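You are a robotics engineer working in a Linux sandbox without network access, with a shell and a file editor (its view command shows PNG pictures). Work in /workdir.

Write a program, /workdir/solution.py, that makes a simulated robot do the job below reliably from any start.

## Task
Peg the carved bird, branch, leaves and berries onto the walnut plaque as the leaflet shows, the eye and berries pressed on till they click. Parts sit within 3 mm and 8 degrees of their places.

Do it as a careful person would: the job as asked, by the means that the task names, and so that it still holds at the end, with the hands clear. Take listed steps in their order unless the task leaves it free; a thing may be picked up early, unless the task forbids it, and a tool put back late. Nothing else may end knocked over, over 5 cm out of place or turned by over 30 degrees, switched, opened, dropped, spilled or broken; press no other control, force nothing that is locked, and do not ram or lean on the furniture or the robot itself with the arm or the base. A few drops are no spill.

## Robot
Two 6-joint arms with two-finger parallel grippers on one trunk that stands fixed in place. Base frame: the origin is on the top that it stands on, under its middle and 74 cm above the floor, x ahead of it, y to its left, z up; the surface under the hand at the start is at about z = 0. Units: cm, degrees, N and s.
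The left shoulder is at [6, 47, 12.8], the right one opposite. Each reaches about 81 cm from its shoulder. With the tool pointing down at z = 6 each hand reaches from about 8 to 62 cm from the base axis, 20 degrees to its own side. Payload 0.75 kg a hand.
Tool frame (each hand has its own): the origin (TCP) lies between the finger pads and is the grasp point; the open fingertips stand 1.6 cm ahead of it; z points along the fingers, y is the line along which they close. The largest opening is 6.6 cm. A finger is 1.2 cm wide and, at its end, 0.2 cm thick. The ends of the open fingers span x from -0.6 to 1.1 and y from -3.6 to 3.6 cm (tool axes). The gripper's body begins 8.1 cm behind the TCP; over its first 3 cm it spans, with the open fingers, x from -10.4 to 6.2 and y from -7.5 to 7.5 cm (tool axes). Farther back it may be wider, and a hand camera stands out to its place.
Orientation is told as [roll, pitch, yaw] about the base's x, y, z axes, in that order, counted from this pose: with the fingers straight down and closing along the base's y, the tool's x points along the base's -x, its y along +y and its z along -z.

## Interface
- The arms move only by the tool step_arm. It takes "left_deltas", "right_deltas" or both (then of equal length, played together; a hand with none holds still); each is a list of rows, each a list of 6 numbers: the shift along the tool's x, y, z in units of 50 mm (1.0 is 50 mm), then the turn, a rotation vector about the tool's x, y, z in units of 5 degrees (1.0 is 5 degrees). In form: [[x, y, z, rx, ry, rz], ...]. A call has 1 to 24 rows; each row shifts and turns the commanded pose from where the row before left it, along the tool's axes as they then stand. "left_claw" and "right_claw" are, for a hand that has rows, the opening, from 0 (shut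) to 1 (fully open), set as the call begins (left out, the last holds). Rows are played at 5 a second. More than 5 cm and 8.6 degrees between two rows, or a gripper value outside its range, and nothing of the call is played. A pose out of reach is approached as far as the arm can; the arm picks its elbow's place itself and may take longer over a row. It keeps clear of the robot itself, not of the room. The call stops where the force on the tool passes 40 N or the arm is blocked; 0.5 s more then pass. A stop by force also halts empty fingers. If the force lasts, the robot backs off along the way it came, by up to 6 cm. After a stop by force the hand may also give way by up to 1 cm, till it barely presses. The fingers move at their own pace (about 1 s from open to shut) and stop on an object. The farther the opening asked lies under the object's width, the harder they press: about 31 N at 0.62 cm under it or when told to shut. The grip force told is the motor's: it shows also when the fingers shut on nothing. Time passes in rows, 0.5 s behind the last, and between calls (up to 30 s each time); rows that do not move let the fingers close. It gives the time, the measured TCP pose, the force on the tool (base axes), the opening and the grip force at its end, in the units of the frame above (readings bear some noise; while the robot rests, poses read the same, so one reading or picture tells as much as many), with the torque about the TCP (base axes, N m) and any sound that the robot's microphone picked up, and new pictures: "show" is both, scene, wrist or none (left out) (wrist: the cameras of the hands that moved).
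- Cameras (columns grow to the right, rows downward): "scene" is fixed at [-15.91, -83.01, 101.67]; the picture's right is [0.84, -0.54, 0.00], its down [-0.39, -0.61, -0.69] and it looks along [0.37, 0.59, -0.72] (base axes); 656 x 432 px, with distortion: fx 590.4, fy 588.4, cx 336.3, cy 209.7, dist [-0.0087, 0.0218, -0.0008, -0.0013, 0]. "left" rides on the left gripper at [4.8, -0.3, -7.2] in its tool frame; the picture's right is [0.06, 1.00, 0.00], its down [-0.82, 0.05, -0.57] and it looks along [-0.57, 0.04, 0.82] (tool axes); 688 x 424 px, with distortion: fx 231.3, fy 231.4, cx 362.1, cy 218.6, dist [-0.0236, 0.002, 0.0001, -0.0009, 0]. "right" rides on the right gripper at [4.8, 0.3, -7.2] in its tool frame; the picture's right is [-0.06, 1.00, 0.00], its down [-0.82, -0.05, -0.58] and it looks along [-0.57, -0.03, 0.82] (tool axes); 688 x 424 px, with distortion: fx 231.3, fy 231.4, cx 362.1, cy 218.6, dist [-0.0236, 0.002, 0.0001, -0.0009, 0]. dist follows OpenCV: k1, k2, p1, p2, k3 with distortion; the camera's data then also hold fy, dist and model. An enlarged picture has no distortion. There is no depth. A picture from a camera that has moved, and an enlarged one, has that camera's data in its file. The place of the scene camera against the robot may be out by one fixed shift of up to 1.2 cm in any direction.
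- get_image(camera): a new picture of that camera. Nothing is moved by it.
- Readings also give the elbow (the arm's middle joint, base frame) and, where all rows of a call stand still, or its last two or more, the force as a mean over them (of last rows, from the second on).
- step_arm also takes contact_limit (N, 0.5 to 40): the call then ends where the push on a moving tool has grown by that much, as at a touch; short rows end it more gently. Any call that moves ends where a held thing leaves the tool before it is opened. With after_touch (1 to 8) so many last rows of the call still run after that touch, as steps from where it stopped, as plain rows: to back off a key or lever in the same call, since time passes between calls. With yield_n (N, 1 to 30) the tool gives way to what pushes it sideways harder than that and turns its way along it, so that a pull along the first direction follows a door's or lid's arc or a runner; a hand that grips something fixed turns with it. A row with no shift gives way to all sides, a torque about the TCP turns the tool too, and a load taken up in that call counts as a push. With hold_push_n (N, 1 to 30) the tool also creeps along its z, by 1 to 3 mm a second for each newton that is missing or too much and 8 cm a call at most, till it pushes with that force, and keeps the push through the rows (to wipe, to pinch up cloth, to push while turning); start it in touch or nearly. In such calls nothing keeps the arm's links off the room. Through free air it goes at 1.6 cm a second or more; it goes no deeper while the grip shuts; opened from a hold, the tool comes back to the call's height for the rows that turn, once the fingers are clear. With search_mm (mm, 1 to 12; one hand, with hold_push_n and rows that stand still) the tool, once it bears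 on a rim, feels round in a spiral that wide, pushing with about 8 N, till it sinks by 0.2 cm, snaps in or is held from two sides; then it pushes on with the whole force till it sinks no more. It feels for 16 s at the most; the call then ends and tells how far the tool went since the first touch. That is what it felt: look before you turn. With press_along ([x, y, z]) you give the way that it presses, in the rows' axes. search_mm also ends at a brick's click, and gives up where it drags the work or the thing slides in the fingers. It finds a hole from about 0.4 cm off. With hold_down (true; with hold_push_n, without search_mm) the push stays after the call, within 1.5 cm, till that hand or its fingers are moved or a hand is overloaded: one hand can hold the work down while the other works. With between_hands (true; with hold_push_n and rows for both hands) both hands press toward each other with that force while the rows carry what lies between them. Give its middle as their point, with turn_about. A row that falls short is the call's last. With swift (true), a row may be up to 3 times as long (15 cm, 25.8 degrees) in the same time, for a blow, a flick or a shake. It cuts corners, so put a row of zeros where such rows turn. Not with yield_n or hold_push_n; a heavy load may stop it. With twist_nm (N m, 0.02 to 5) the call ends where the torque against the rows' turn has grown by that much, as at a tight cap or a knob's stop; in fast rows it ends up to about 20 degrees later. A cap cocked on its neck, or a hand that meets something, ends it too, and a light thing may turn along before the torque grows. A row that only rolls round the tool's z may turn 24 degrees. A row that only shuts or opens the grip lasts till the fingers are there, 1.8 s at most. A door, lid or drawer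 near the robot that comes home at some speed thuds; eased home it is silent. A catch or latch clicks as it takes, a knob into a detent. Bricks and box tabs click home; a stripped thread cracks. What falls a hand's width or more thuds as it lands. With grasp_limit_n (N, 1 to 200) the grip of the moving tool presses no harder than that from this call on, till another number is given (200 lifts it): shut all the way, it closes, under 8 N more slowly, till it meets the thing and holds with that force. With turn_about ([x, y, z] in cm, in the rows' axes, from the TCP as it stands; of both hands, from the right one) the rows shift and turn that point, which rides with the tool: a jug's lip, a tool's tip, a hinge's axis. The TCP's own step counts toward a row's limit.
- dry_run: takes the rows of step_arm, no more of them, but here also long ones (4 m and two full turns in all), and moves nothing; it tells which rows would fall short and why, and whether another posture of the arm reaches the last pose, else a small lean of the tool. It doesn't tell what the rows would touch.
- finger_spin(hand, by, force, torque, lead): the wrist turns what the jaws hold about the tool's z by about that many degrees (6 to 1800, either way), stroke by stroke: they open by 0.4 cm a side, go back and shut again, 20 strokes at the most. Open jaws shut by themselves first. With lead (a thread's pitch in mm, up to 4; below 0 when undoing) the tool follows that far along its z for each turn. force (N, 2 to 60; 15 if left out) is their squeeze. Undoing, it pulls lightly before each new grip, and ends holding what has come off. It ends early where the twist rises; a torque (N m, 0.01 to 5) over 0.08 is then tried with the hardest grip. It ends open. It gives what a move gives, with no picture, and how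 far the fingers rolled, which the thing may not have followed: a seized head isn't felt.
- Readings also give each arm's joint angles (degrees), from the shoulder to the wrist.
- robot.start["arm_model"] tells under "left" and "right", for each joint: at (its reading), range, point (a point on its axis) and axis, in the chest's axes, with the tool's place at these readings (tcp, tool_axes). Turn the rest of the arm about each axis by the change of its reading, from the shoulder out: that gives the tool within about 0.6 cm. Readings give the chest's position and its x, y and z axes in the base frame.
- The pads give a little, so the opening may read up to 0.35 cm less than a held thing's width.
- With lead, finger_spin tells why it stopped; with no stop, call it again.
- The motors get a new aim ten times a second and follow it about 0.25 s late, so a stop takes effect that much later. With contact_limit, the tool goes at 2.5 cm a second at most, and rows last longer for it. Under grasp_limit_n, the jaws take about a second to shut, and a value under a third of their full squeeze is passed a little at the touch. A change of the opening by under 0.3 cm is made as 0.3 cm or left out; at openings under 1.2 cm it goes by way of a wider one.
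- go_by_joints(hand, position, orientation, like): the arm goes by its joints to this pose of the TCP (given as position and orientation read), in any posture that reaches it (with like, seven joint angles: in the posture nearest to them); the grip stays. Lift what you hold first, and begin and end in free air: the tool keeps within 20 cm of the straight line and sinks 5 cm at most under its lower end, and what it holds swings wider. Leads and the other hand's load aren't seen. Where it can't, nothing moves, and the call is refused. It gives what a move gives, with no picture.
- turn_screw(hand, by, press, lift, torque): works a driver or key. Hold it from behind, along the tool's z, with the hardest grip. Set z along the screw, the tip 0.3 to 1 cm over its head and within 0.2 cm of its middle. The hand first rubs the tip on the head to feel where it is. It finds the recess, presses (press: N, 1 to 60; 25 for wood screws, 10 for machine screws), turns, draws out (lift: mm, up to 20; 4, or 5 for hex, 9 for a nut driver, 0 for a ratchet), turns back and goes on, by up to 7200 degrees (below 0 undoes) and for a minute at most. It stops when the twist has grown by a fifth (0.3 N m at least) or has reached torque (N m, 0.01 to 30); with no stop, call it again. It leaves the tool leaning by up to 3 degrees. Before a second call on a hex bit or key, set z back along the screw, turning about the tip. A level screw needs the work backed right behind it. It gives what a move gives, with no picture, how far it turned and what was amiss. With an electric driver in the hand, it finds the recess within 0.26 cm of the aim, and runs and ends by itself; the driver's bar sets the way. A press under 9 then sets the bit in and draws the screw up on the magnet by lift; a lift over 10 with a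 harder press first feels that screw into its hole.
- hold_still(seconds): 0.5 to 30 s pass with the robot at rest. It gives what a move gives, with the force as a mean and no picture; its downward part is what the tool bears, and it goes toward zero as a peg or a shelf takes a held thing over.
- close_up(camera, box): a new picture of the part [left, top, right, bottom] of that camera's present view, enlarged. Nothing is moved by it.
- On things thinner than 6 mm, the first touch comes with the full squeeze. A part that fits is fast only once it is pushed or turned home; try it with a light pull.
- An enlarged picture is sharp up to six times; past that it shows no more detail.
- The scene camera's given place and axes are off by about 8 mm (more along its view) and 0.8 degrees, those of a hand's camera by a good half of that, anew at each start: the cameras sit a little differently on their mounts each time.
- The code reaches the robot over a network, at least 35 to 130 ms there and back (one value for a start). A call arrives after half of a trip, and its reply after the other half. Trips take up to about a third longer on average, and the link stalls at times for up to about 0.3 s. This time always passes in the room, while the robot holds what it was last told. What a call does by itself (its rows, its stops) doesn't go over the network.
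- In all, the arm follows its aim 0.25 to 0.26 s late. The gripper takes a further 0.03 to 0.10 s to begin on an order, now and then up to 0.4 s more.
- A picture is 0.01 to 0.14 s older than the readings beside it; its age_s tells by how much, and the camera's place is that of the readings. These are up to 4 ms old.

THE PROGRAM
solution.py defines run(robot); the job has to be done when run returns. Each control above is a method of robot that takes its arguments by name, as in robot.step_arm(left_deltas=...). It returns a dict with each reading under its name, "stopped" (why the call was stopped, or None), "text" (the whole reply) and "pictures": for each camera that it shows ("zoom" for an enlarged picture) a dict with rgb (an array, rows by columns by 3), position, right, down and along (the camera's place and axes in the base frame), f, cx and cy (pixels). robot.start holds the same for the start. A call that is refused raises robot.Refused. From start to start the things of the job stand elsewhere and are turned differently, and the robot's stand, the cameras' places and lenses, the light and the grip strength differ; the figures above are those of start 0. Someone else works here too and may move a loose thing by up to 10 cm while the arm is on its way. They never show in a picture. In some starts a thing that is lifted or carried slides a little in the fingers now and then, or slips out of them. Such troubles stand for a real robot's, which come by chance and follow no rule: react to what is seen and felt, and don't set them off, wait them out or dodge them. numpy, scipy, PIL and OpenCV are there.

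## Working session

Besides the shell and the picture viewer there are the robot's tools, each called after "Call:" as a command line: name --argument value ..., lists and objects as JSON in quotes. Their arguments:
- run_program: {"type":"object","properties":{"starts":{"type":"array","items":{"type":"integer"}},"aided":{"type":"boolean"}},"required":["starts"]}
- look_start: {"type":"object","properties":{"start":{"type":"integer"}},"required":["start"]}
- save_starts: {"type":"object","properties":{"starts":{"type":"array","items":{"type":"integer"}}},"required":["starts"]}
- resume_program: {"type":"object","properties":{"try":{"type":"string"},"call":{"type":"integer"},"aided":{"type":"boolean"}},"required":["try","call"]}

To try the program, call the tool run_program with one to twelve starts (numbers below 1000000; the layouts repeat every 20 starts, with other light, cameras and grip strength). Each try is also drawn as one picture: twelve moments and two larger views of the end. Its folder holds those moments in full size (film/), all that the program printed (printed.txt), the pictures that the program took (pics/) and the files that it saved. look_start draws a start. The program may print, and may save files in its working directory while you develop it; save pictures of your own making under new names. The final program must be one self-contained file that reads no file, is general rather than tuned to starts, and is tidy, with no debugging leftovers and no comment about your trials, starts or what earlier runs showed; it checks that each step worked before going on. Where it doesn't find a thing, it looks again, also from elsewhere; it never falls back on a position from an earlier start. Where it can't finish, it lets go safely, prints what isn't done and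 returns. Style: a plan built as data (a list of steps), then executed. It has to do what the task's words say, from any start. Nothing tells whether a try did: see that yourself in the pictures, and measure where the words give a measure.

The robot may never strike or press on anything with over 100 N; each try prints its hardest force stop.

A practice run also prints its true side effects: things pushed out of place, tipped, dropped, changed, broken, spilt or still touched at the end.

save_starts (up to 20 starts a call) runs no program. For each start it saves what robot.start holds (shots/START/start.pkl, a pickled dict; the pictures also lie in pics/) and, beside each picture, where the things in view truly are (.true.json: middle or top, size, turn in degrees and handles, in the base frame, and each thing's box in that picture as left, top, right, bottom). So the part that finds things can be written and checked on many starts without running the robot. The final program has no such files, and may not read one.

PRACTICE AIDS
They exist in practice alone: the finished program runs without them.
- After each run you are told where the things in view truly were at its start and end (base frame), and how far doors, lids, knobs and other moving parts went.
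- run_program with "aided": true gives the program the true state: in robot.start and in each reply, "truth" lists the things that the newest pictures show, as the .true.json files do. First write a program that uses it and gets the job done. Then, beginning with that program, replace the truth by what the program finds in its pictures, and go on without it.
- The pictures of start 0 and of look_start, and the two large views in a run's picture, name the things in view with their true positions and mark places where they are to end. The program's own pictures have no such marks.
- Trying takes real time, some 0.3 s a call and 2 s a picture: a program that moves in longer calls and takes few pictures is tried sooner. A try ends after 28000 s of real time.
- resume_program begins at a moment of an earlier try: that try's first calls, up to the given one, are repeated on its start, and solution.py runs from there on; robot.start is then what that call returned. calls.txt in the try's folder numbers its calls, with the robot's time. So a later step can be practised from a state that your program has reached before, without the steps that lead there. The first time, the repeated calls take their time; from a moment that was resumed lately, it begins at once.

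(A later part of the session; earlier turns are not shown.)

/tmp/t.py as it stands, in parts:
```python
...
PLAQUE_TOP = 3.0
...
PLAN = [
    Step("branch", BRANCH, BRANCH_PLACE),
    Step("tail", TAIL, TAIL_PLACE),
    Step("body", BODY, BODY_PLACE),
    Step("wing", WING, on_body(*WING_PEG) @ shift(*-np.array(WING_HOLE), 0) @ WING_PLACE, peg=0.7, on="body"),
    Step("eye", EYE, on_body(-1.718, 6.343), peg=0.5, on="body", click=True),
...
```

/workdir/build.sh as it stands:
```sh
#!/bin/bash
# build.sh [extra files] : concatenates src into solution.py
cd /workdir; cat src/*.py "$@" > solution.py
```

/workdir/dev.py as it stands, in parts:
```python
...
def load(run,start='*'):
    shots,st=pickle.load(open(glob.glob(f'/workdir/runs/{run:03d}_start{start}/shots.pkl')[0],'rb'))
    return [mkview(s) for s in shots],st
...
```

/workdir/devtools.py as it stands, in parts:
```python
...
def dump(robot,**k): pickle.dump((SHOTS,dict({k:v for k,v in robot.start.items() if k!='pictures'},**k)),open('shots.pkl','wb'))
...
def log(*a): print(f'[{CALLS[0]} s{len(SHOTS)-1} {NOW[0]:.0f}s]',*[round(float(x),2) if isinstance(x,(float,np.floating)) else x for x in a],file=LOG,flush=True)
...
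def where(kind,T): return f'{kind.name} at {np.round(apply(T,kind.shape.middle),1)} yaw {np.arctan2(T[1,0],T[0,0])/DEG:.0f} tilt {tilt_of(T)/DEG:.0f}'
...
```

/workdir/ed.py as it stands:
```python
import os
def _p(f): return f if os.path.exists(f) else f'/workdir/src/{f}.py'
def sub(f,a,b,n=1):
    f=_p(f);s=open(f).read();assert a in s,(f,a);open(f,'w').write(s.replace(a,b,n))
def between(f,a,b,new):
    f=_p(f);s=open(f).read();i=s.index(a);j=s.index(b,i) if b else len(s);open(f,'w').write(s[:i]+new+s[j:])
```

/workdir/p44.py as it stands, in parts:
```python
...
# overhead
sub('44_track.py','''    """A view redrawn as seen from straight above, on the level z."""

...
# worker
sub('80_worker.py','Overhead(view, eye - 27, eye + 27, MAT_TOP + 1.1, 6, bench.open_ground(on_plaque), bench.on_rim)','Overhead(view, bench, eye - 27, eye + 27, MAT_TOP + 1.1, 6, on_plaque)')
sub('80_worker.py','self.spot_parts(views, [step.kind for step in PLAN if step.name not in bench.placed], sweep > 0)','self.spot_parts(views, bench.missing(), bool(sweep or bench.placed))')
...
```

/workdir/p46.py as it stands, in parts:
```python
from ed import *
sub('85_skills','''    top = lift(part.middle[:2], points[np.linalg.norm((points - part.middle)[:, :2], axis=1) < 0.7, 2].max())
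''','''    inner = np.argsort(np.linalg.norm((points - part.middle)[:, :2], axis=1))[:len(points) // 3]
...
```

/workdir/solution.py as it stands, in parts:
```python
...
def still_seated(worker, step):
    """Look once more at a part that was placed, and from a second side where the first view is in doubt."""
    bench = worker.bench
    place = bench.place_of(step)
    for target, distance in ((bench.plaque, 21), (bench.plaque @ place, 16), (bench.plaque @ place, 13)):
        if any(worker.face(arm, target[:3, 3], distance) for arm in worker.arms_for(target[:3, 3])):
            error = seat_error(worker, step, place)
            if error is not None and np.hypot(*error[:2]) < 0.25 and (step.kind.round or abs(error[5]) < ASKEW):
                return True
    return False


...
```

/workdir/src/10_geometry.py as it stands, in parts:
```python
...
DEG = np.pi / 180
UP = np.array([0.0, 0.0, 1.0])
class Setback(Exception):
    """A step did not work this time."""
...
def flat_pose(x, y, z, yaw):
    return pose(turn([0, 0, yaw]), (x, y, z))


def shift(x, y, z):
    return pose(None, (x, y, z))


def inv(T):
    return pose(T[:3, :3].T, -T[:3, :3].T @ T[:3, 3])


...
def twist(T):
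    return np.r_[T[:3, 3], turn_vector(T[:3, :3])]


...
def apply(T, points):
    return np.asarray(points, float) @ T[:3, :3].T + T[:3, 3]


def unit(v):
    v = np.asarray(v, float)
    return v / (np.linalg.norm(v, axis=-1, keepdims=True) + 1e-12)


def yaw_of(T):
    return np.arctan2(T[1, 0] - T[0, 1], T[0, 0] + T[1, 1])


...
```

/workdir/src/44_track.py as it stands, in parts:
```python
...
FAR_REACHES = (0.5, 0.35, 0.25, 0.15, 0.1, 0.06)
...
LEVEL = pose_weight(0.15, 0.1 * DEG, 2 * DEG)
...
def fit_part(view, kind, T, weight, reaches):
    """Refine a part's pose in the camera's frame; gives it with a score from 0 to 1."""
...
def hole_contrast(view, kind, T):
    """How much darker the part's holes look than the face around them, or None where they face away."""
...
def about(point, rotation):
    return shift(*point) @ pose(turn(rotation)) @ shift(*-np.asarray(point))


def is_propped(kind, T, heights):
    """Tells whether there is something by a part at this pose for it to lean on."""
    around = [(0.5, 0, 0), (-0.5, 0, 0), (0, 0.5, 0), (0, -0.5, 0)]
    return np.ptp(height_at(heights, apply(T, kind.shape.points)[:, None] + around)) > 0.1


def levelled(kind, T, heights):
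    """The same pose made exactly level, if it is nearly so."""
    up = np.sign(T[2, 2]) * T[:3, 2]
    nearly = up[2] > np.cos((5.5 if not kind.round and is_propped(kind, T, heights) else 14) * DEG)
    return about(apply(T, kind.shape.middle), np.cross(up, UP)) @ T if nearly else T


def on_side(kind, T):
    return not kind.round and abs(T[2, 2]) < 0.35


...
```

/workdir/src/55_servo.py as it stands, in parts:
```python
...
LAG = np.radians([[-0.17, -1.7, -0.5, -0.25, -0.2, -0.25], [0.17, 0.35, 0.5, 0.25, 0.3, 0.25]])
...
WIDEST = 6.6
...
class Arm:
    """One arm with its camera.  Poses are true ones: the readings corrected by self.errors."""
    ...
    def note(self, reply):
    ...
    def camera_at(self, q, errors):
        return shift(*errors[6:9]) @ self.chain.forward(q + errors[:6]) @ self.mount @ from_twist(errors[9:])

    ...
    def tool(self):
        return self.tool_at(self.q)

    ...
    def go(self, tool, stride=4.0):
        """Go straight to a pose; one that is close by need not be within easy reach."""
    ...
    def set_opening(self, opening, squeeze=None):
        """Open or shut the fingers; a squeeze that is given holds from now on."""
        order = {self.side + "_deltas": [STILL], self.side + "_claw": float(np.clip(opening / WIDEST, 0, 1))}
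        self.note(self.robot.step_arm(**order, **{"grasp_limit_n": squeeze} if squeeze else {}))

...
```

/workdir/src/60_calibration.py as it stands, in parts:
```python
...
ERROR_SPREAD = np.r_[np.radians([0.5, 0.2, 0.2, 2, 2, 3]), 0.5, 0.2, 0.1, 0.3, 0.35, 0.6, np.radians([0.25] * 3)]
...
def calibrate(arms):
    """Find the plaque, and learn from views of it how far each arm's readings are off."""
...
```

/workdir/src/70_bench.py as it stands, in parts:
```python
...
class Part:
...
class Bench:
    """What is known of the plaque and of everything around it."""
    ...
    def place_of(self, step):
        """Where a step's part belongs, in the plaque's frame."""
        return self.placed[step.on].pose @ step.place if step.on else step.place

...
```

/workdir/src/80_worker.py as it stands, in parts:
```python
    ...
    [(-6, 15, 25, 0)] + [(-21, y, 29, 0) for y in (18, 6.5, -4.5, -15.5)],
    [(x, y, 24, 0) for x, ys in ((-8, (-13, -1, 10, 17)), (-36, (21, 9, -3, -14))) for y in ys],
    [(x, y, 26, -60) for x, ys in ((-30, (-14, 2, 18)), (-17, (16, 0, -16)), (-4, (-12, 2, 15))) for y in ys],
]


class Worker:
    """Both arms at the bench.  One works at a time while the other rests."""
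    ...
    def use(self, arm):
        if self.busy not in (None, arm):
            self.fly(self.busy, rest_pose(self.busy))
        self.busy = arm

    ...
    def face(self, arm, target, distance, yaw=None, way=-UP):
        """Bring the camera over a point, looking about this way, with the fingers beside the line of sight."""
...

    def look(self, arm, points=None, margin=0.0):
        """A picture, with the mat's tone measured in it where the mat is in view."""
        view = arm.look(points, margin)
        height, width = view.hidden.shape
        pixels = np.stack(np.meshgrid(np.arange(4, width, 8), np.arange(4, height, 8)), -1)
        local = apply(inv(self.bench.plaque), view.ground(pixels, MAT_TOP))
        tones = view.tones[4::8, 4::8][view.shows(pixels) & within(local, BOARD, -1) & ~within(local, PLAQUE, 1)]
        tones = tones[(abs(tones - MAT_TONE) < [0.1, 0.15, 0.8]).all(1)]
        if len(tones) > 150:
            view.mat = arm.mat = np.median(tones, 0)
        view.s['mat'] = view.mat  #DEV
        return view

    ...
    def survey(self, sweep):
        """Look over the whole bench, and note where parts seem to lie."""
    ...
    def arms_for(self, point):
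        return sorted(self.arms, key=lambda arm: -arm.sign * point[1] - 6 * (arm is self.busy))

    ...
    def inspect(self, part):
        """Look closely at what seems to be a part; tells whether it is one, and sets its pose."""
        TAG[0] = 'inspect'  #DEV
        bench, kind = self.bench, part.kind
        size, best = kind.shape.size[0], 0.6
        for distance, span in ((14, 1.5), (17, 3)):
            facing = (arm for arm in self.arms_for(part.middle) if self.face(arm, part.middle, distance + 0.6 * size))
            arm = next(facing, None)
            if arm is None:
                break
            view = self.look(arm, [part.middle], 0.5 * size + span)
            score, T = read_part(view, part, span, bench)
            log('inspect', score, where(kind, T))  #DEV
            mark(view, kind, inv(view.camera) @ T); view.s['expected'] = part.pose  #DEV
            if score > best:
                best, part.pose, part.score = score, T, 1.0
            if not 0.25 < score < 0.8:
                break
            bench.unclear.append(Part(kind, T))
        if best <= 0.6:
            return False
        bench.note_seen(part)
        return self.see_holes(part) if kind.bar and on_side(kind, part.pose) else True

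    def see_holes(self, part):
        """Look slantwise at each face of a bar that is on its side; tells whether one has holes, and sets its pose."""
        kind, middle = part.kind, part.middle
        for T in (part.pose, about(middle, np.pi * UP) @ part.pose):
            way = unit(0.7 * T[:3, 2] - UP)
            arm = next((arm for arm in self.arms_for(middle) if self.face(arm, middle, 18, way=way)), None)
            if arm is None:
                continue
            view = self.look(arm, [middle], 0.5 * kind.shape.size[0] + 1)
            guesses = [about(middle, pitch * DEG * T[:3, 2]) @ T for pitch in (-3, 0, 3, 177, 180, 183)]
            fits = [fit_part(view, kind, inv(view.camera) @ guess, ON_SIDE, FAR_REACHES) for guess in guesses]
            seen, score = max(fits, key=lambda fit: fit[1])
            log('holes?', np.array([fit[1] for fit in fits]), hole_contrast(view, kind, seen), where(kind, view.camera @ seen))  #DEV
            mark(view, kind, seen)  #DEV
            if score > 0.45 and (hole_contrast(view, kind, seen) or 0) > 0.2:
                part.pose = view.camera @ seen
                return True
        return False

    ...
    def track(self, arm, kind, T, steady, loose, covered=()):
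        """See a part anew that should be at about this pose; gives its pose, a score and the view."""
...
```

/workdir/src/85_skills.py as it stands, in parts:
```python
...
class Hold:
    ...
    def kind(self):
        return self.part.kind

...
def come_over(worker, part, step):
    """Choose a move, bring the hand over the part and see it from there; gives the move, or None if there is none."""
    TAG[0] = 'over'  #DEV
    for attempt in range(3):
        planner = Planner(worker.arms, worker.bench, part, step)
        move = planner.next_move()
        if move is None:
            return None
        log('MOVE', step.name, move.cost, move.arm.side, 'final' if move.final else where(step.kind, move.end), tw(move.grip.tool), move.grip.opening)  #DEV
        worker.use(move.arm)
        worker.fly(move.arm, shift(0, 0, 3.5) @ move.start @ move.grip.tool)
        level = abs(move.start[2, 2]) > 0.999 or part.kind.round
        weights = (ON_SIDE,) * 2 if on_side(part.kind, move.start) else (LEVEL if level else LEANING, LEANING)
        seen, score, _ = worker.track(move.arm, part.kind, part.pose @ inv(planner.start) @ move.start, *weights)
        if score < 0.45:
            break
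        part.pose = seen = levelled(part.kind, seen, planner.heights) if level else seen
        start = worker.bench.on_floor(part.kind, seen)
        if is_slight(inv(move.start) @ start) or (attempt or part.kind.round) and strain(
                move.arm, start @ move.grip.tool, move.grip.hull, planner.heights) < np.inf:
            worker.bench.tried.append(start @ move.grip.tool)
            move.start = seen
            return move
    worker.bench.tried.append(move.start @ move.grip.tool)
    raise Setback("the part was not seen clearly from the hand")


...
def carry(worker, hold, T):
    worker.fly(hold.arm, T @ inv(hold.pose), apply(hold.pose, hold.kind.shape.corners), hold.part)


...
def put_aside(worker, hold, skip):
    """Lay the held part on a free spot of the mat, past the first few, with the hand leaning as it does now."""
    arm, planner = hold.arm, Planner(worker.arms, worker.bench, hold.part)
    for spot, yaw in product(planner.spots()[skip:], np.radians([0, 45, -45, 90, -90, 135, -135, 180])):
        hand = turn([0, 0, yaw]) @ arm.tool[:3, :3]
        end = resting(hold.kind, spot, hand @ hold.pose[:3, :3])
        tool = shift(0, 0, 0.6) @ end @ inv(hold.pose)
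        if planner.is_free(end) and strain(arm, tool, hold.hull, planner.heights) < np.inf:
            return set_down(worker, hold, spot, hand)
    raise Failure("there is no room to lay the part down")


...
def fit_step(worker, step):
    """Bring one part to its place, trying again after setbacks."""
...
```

```bash
cd /workdir && cat > p47.py <<'E'
from ed import *
sub('44_track','''    nearly = up[2] > np.cos((5.5 if not kind.round and is_propped(kind, T, heights) else 14) * DEG)
''','''    nearly = up[2] > np.cos((20 if kind.round else 5.5 if is_propped(kind, T, heights) else 14) * DEG)
''')
sub('44_track','''def on_side(kind, T):''','''def right_way_up(view, kind, T):
    """The pose of a bead that looks upright from above, turned over where its hole shows in this slanted view."""
    if not kind.round or 180 not in kind.rolls or T[2, 2] < 0.9:
        return T
    flipped = about(apply(T, kind.shape.middle), np.pi * T[:3, 0]) @ T
    seen, _ = fit_part(view, kind, inv(view.camera) @ flipped, LEVEL, FAR_REACHES)
    return view.camera @ seen if (hole_contrast(view, kind, seen) or 0) > 0.33 else T


def on_side(kind, T):''')
sub('85_skills','''        seen, score, _ = worker.track(move.arm, part.kind, part.pose @ inv(planner.start) @ move.start, *weights)
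        if score < 0.45:
            break
''','''        seen, score, view = worker.track(move.arm, part.kind, part.pose @ inv(planner.start) @ move.start, *weights)
        if score < 0.45:
            break
        seen = right_way_up(view, part.kind, seen)
''')
sub('85_skills','tool = shift(0, 0, 0.6) @ end @ inv(hold.pose)','tool = shift(0, 0, 1.2) @ end @ inv(hold.pose)')
E
python p47.py
cat > e16.py <<'E'
_peg=peg;DROPPED={}
def peg(worker,hold,step,place):
    if step.name=='eye' and DROPPED.get('n',0)<1:
        DROPPED['n']=DROPPED.get('n',0)+1
        b=worker.bench;T=b.plaque@place;T[:3,3]=[37.7,3.6,6.0]
        carry(worker,hold,T);log('DROP',where(hold.kind,T))
        hold.arm.set_opening(hold.arm.opening+1.2)
        raise Setback('dropped on purpose')
    return _peg(worker,hold,step,place)
class Proxy:
    def __init__(self,robot,start): self._r=robot;self.start=start
    def __getattr__(self,n): return getattr(self._r,n)
def run(robot):
    px=Proxy(robot,pickle.load(open('/workdir/shots/116/start.pkl','rb')))
    arms=[Arm(px,s) for s in('left','right')]
    now=robot.hold_still(seconds=0.5)
    for a in arms:
        a.note(now);a.aim=a.q+LAG.mean(0);log(a.side,np.round(a.tool[:3,3],1),a.opening)
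    worker=Worker(arms,None);DROPPED['n']=1
    try:
        for a in arms:
            if a.tool[2,3]<14: a.go(shift(0,0,14-a.tool[2,3])@a.tool)
            a.set_opening(WIDEST)
        worker.bench=b=Bench(calibrate(arms))
        worker.survey(0)
        for s in PLAN[:4]: b.placed[s.name]=Part(s.kind,b.place_of(s))
        fit_step(worker,PLAN[4])
        worker.use(None)
    except (Failure,Setback) as e: print(e)
    finally: dump(px)
E
./build.sh devtools.py e16.py; sed -n 529,532p runs/053_start116/calls.txt
```

```text
529 546.8 s close_up
530 551.8 s step_arm
531 551.9 s close_up
532 553.3 s step_arm
```

Call:
resume_program --try "053_start116" --call 529

```text
start 116: the program ran to its end; ended at 548 s after 1 calls; force stops 0; side effects: none; picture: runs/054_start116/film.png
truly, at the start (base frame, cm): carved branch middle [47.4, 1.0, 2.0], turned -98.0 degrees; carved bird body middle [15.9, 14.0, 1.8], turned -127.0 degrees; carved tail middle [24.9, 29.8, 2.0], turned -179.0 degrees; carved wing middle [43.4, 34.1, 1.9], turned 47.0 degrees; carved leaf middle [25.9, -28.2, 2.0], turned -174.0 degrees; carved leaf middle [17.2, -32.6, 0.8], turned -91.0 degrees; carved leaf middle [17.4, -8.8, 1.1], turned 130.0 degrees; carved leaf middle [18.4, -21.4, 1.2], turned 90.0 degrees; carved leaf middle [38.2, -17.4, 2.0], turned 87.0 degrees; eye bead middle [45.7, 17.3, 1.7], turned -13.0 degrees; wooden berry middle [46.8, -20.1, 2.0], turned -49.0 degrees; wooden berry middle [41.8, -29.8, 2.0], turned 69.0 degrees; wooden berry middle [42.2, -34.6, 2.0], turned -80.0 degrees; walnut plaque middle [32.7, 0.0, 2.6], turned -90.0 degrees; bird plaque project board middle [36.2, 0.0, 1.0], turned -90.0 degrees; leaflet middle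 [63.9, -1.4, 13.3], turned -89.0 degrees
truly, at the end (base frame, cm): carved branch middle [28.8, 5.6, 3.8], turned -90.0 degrees; carved bird body middle [35.5, 0.9, 4.2], turned -91.0 degrees; carved tail middle [28.2, -2.3, 3.8], turned -90.0 degrees; carved wing middle [34.1, -0.3, 5.3], turned -92.0 degrees; carved leaf middle [25.9, -28.2, 2.0], turned -174.0 degrees; carved leaf middle [17.2, -32.6, 0.8], turned -91.0 degrees; carved leaf middle [17.4, -8.8, 1.1], turned 130.0 degrees; carved leaf middle [18.4, -21.4, 1.2], turned 90.0 degrees; carved leaf middle [38.2, -17.4, 2.0], turned 87.0 degrees; eye bead middle [47.3, 8.3, 1.7], turned 84.0 degrees; wooden berry middle [46.8, -20.1, 2.0], turned -49.0 degrees; wooden berry middle [41.8, -29.8, 2.0], turned 69.0 degrees; wooden berry middle [42.2, -34.6, 2.0], turned -80.0 degrees; bird plaque project board middle [36.2, 0.0, 1.0], turned -90.0 degrees; walnut plaque middle [32.7, 0.0, 2.6], turned -90.0 degrees; leaflet middle [63.9, -1.4, 13.3], turned -89.0 degrees
a pose is out of reach
```

```bash
cd /workdir; cat runs/054_start116/log.txt; python - <<'E'
s=open('/workdir/e16.py').read()
s=s.replace("""            if a.tool[2,3]<14: a.go(shift(0,0,14-a.tool[2,3])@a.tool)
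""","""            if a.tool[2,3]<14: a.go(shift(-6,0,14-a.tool[2,3])@a.tool)
""")
open('/workdir/e16.py','w').write(s)
E
./build.sh devtools.py e16.py; grep -n "right_way_up" solution.py
```

```text
[3 s-1 548s] left [45.   5.6  8.6] 6.6
[4 s-1 548s] right [ 30.3 -38.3  22.1] 6.6
677:def right_way_up(view, kind, T):
1894:        seen = right_way_up(view, part.kind, seen)
```

Call:
resume_program --try "053_start116" --call 531

```text
start 116: the program ran to its end; ended at 597 s after 23 calls; force stops 0; side effects: none; picture: runs/055_start116/film.png
truly, at the start (base frame, cm): carved branch middle [47.4, 1.0, 2.0], turned -98.0 degrees; carved bird body middle [15.9, 14.0, 1.8], turned -127.0 degrees; carved tail middle [24.9, 29.8, 2.0], turned -179.0 degrees; carved wing middle [43.4, 34.1, 1.9], turned 47.0 degrees; carved leaf middle [25.9, -28.2, 2.0], turned -174.0 degrees; carved leaf middle [17.2, -32.6, 0.8], turned -91.0 degrees; carved leaf middle [17.4, -8.8, 1.1], turned 130.0 degrees; carved leaf middle [18.4, -21.4, 1.2], turned 90.0 degrees; carved leaf middle [38.2, -17.4, 2.0], turned 87.0 degrees; eye bead middle [45.7, 17.3, 1.7], turned -13.0 degrees; wooden berry middle [46.8, -20.1, 2.0], turned -49.0 degrees; wooden berry middle [41.8, -29.8, 2.0], turned 69.0 degrees; wooden berry middle [42.2, -34.6, 2.0], turned -80.0 degrees; walnut plaque middle [32.7, 0.0, 2.6], turned -90.0 degrees; bird plaque project board middle [36.2, 0.0, 1.0], turned -90.0 degrees; leaflet middle [63.9, -1.4, 13.3], turned -89.0 degrees
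truly, at the end (base frame, cm): carved branch middle [28.8, 5.6, 3.8], turned -90.0 degrees; carved bird body middle [35.5, 0.9, 4.2], turned -91.0 degrees; carved tail middle [28.2, -2.3, 3.8], turned -90.0 degrees; carved wing middle [34.1, -0.3, 5.3], turned -92.0 degrees; carved leaf middle [25.9, -28.2, 2.0], turned -174.0 degrees; carved leaf middle [17.4, -8.8, 1.1], turned 130.0 degrees; carved leaf middle [18.4, -21.4, 1.2], turned 90.0 degrees; carved leaf middle [38.2, -17.4, 2.0], turned 87.0 degrees; eye bead middle [47.3, 8.3, 1.7], turned 84.0 degrees; wooden berry middle [41.8, -29.8, 2.0], turned 69.0 degrees; wooden berry middle [42.2, -34.6, 2.0], turned -80.0 degrees; duster middle [28.5, -44.2, 1.9], its own corners [[37.2, -44.5, 0.1], [25.9, -50.6, 0.1], [28.7, -39.4, 0.1], [34.9, -42.9, 3.6]], 17% lying open; walnut plaque middle [32.7, 0.0, 2.6], turned -90.0 degrees; bird plaque project board middle [36.2, 0.0, 1.0], turned -90.0 degrees
the plaque was not seen
```

```bash
cd /workdir && cat > cal_from.py <<'E'
"""cal_from.py rundir start : refits a dev try's calibration from its shots into cal_resume.pkl"""
from dev import *
import dev
dev.odd=lambda *a:None
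shots,_=pickle.load(open(sys.argv[1]+'/shots.pkl','rb'))
class R: start=pickle.load(open(f'shots/{sys.argv[2]}/start.pkl','rb'))
out={}
for side in('left','right'):
    a=Arm(R,side);ss=[s for s in shots if s['hand']==side and s['tag'] in('survey','inspect','over','peg')][:25]
    f=lambda x:np.concatenate([1e-3*x]+[twist(inv(s['camera'])@a.camera_at(s['q'],x*ERROR_SPREAD))*[1,1,1,20,20,20] for s in ss])
    r=least_squares(f,np.zeros(15));print(side,len(ss),abs(r.fun[15:]).max())
    out[side]=(r.x*ERROR_SPREAD,ss[-1]['fingers'],ss[-1]['mat'])
s=[s for s in shots if s['fits'] and s['fits'][0][0]=='plaque' and s['tag']=='peg'][-1];T=s['camera']@s['fits'][0][1]
out['plaque']=flat_pose(*T[:2,3],PLAQUE_TOP,yaw_of(T));out['start']=R.start
pickle.dump(out,open('/workdir/cal_resume.pkl','wb'))
E
python cal_from.py runs/053_start116 116
cat > e16.py <<'E'
class Proxy:
    def __init__(self,robot,start): self._r=robot;self.start=start
    def __getattr__(self,n): return getattr(self._r,n)
def run(robot):
    C=pickle.load(open('/workdir/cal_resume.pkl','rb'));px=Proxy(robot,C['start'])
    arms=[Arm(px,s) for s in('left','right')]
    now=robot.hold_still(seconds=0.5)
    for a in arms:
        a.errors,a.fingers,a.mat=C[a.side];a.note(now);a.aim=a.q+LAG.mean(0)
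    worker=Worker(arms,Bench(C['plaque']));worker.busy=arms[0];b=worker.bench
    try:
        worker.survey(0)
        for s in PLAN[:4]: b.placed[s.name]=Part(s.kind,b.place_of(s))
        fit_step(worker,PLAN[4])
        worker.use(None)
    except (Failure,Setback) as e: print(e)
    finally: dump(px)
E
./build.sh devtools.py e16.py
```

```text
left 25 2.3647630307266354e-06
right 6 1.9627565183810702e-05
```

Call:
resume_program --try "053_start116" --call 531

```text
start 116: the program ran to its end; ended at 898 s after 284 calls; force stops 0; side effects: none; picture: runs/056_start116/film.png
truly, at the start (base frame, cm): carved branch middle [47.4, 1.0, 2.0], turned -98.0 degrees; carved bird body middle [15.9, 14.0, 1.8], turned -127.0 degrees; carved tail middle [24.9, 29.8, 2.0], turned -179.0 degrees; carved wing middle [43.4, 34.1, 1.9], turned 47.0 degrees; carved leaf middle [25.9, -28.2, 2.0], turned -174.0 degrees; carved leaf middle [17.2, -32.6, 0.8], turned -91.0 degrees; carved leaf middle [17.4, -8.8, 1.1], turned 130.0 degrees; carved leaf middle [18.4, -21.4, 1.2], turned 90.0 degrees; carved leaf middle [38.2, -17.4, 2.0], turned 87.0 degrees; eye bead middle [45.7, 17.3, 1.7], turned -13.0 degrees; wooden berry middle [46.8, -20.1, 2.0], turned -49.0 degrees; wooden berry middle [41.8, -29.8, 2.0], turned 69.0 degrees; wooden berry middle [42.2, -34.6, 2.0], turned -80.0 degrees; walnut plaque middle [32.7, 0.0, 2.6], turned -90.0 degrees; bird plaque project board middle [36.2, 0.0, 1.0], turned -90.0 degrees; leaflet middle [63.9, -1.4, 13.3], turned -89.0 degrees
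truly, at the end (base frame, cm): carved branch middle [28.9, 5.6, 3.8], turned -90.0 degrees; carved bird body middle [35.6, 1.0, 4.2], turned -90.0 degrees; carved tail middle [28.3, -2.2, 3.8], turned -90.0 degrees; carved wing middle [34.2, -0.2, 5.3], turned -88.0 degrees; carved leaf middle [25.9, -28.2, 2.0], turned -174.0 degrees; carved leaf middle [17.2, -32.6, 0.8], turned -91.0 degrees; carved leaf middle [17.4, -8.8, 1.1], turned 130.0 degrees; carved leaf middle [18.4, -21.4, 1.2], turned 90.0 degrees; carved leaf middle [38.2, -17.4, 2.0], turned 87.0 degrees; eye bead middle [39.1, 1.8, 5.1], turned -14.0 degrees; wooden berry middle [41.8, -29.8, 2.0], turned 69.0 degrees; wooden berry middle [42.2, -34.6, 2.0], turned -80.0 degrees; duster middle [28.5, -44.2, 1.9], its own corners [[37.2, -44.5, 0.1], [25.9, -50.6, 0.1], [28.7, -39.4, 0.1], [34.9, -42.9, 3.6]], 17% lying open; walnut plaque middle [32.7, 0.1, 2.6], turned -90.0 degrees; bird plaque project board middle [36.2, 0.0, 1.0], turned -90.0 degrees
```

```bash
cd /workdir; grep "inspect\|MOVE\|SETBACK\|DONE\|snap\|entered\|pressed\|upright" runs/056_start116/log.txt | sed 's/  */ /g' | cut -c1-110; python tidy.py && wc -l solution.py && grep -n "DEV\|log(\|TAG\[\|pickle\|open(" solution.py | head; python -m pyflakes solution.py 2>&1 | head; awk 'length>120' solution.py | wc -l
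```

```text
[28 s10 589s] inspect 0.16 eye at [47.4 8.7 1.7] yaw 61 tilt 89
[32 s12 593s] inspect 0.21 eye at [47.4 8.6 1.8] yaw 133 tilt 21
[56 s23 623s] inspect 0.17 eye at [47.4 8.7 1.6] yaw 61 tilt 90
[92 s40 664s] inspect 0.24 eye at [47.4 8.6 1.9] yaw 95 tilt 20
[94 s41 667s] inspect -0.0 eye at [27.6 11.8 3.8] yaw -1 tilt 0
[97 s42 673s] inspect 0.11 eye at [27.7 -8.7 3.6] yaw 4 tilt 51
[136 s61 720s] inspect 0.95 eye at [47.3 8.5 2. ] yaw 7 tilt 0
[136 s61 720s] MOVE eye 0.21 left final [ 1.1 0. 20.3]mm [ 0. 170. 0.]deg 2.2
[138 s62 725s] MOVE eye 2.95 left eye at [44.6 18.2 1.7] yaw 150 tilt 100 [ -0.9 -13.3 -5.9]mm [-29.9 32.1 82.
[177 s66 777s] inspect 0.99 eye at [44.9 18.1 1.3] yaw -31 tilt 90
[177 s66 777s] MOVE eye 3.34 left eye at [44.9 18.5 1.8] yaw 0 tilt 10 [-1.1 15.6 11.1]mm [ 97.9 -91.3 51. ]de
[212 s70 822s] inspect 0.98 eye at [45. 18.6 1.6] yaw -1 tilt 0
[212 s70 822s] MOVE eye 0.21 left final [ 1.1 0. 20.3]mm [ 0. 170. 0.]deg 2.2
[254 s76 860s] entered eye (0, 0, 0) 0.22 [-1.1 0.4 -2.2] [ 1.8 -6.9 6.8]
[258 s77 863s] upright? 3.25
[283 s80 889s] REPLY None ['heard: snap'] 
[283 s80 889s] pressed 0.0 [ 4.7 -8.5 17.6] 180.0
[286 s80 894s] DONE eye
undefined set()
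unused set()
unused attrs set()
2204 lines
2204 solution.py
138:        red, green, blue = np.moveaxis(np.log(self.rgb + 8), -1, 0)
264:    light = np.log(np.maximum(light, 0) + 20)
281:    light = np.log(view.rgb[..., 1] + 10)
2026:    path = max(paths, key=lambda path: np.log(0.1 + height_at(room, points + path[:, None]).clip(0, 8)).sum())
python3.13: No module named pyflakes
0
```

```bash
cd /workdir && cat > p48.py <<'E'
from ed import *
sub('80_worker','''        for distance, span in ((14, 1.5), (17, 3)):
            facing = (arm for arm in self.arms_for(part.middle) if self.face(arm, part.middle, distance + 0.6 * size))
            arm = next(facing, None)
''','''        for distance, span, way in ((14, 1.5, -UP), (17, 3, GLANCE if kind.round else -UP)):
            arm = self.facing(part.middle, distance + 0.6 * size, way)
''')
sub('80_worker','''            if not 0.25 < score < 0.8:
                break
            bench.unclear.append(Part(kind, T))
''','''            if 0.25 < score < 0.8:
                bench.unclear.append(Part(kind, T))
            elif score >= 0.8 or not kind.round:
                break
''')
sub('80_worker','''            way = unit(0.7 * T[:3, 2] - UP)
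            arm = next((arm for arm in self.arms_for(middle) if self.face(arm, middle, 18, way=way)), None)
''','''            arm = self.facing(middle, 18, unit(0.7 * T[:3, 2] - UP))
''')
sub('80_worker','''    def look(self, arm, points=None''','''    def facing(self, target, distance, way=-UP):
        """Bring the nearest camera that can get there over a point; gives its arm, or None."""
        return next((arm for arm in self.arms_for(target) if self.face(arm, target, distance, way=way)), None)

    def look(self, arm, points=None''')
sub('80_worker','''for y in ys],
]
''','''for y in ys],
]
GLANCE = unit([0.45, 0, -1])     # a slanted line of sight, which keeps the sheen off a bead's flat face
''')
sub('85_skills','''        if any(worker.face(arm, target[:3, 3], distance) for arm in worker.arms_for(target[:3, 3])):
''','''        if worker.facing(target[:3, 3], distance):
''')
E
python p48.py; grep -n "def unit" -A4 src/10_geometry.py; grep -n "def inspect" -A26 src/80_worker.py; python tidy.py && cp solution.py final_v5.py && cp -r src src_bak11
```

```text
73:def unit(v):
74-    v = np.asarray(v, float)
75-    return v / (np.linalg.norm(v, axis=-1, keepdims=True) + 1e-12)
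76-
77-
135:    def inspect(self, part):
136-        """Look closely at what seems to be a part; tells whether it is one, and sets its pose."""
137-        TAG[0] = 'inspect'  #DEV
138-        bench, kind = self.bench, part.kind
139-        size, best = kind.shape.size[0], 0.6
140-        for distance, span, way in ((14, 1.5, -UP), (17, 3, GLANCE if kind.round else -UP)):
141-            arm = self.facing(part.middle, distance + 0.6 * size, way)
142-            if arm is None:
143-                break
144-            view = self.look(arm, [part.middle], 0.5 * size + span)
145-            score, T = read_part(view, part, span, bench)
146-            log('inspect', score, where(kind, T))  #DEV
147-            mark(view, kind, inv(view.camera) @ T); view.s['expected'] = part.pose  #DEV
148-            if score > best:
149-                best, part.pose, part.score = score, T, 1.0
150-            if 0.25 < score < 0.8:
151-                bench.unclear.append(Part(kind, T))
152-            elif score >= 0.8 or not kind.round:
153-                break
154-        if best <= 0.6:
155-            return False
156-        bench.note_seen(part)
157-        return self.see_holes(part) if kind.bar and on_side(kind, part.pose) else True
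158-
159-    def see_holes(self, part):
160-        """Look slantwise at each face of a bar that is on its side; tells whether one has holes, and sets its pose."""
161-        kind, middle = part.kind, part.middle
undefined set()
unused set()
unused attrs set()
2208 linesTraceback (most recent call last):
  File "/workdir/p48.py", line 31, in <module>
    sub('85_skills','''        if any(worker.face(arm, target[:3, 3], distance) for arm in worker.arms_for(target[:3, 3])):
    ~~~^^^^^^^^^^^^^^^^^^^^^^^^^^^^^^^^^^^^^^^^^^^^^^^^^^^^^^^^^^^^^^^^^^^^^^^^^^^^^^^^^^^^^^^^^^^^^^^^^^^^^^^^^^^^^^^^^^^^
    ''','''        if worker.facing(target[:3, 3], distance):
    ^^^^^^^^^^^^^^^^^^^^^^^^^^^^^^^^^^^^^^^^^^^^^^^^^^^^^^^^^
    ''')
    ^^^^
  File "/workdir/ed.py", line 4, in sub
    f=_p(f);s=open(f).read();assert a in s,(f,a);open(f,'w').write(s.replace(a,b,n))
                                    ^^^^^^
AssertionError: ('/workdir/src/85_skills.py', '        if any(worker.face(arm, target[:3, 3], distance) for arm in worker.arms_for(target[:3, 3])):\n')
```

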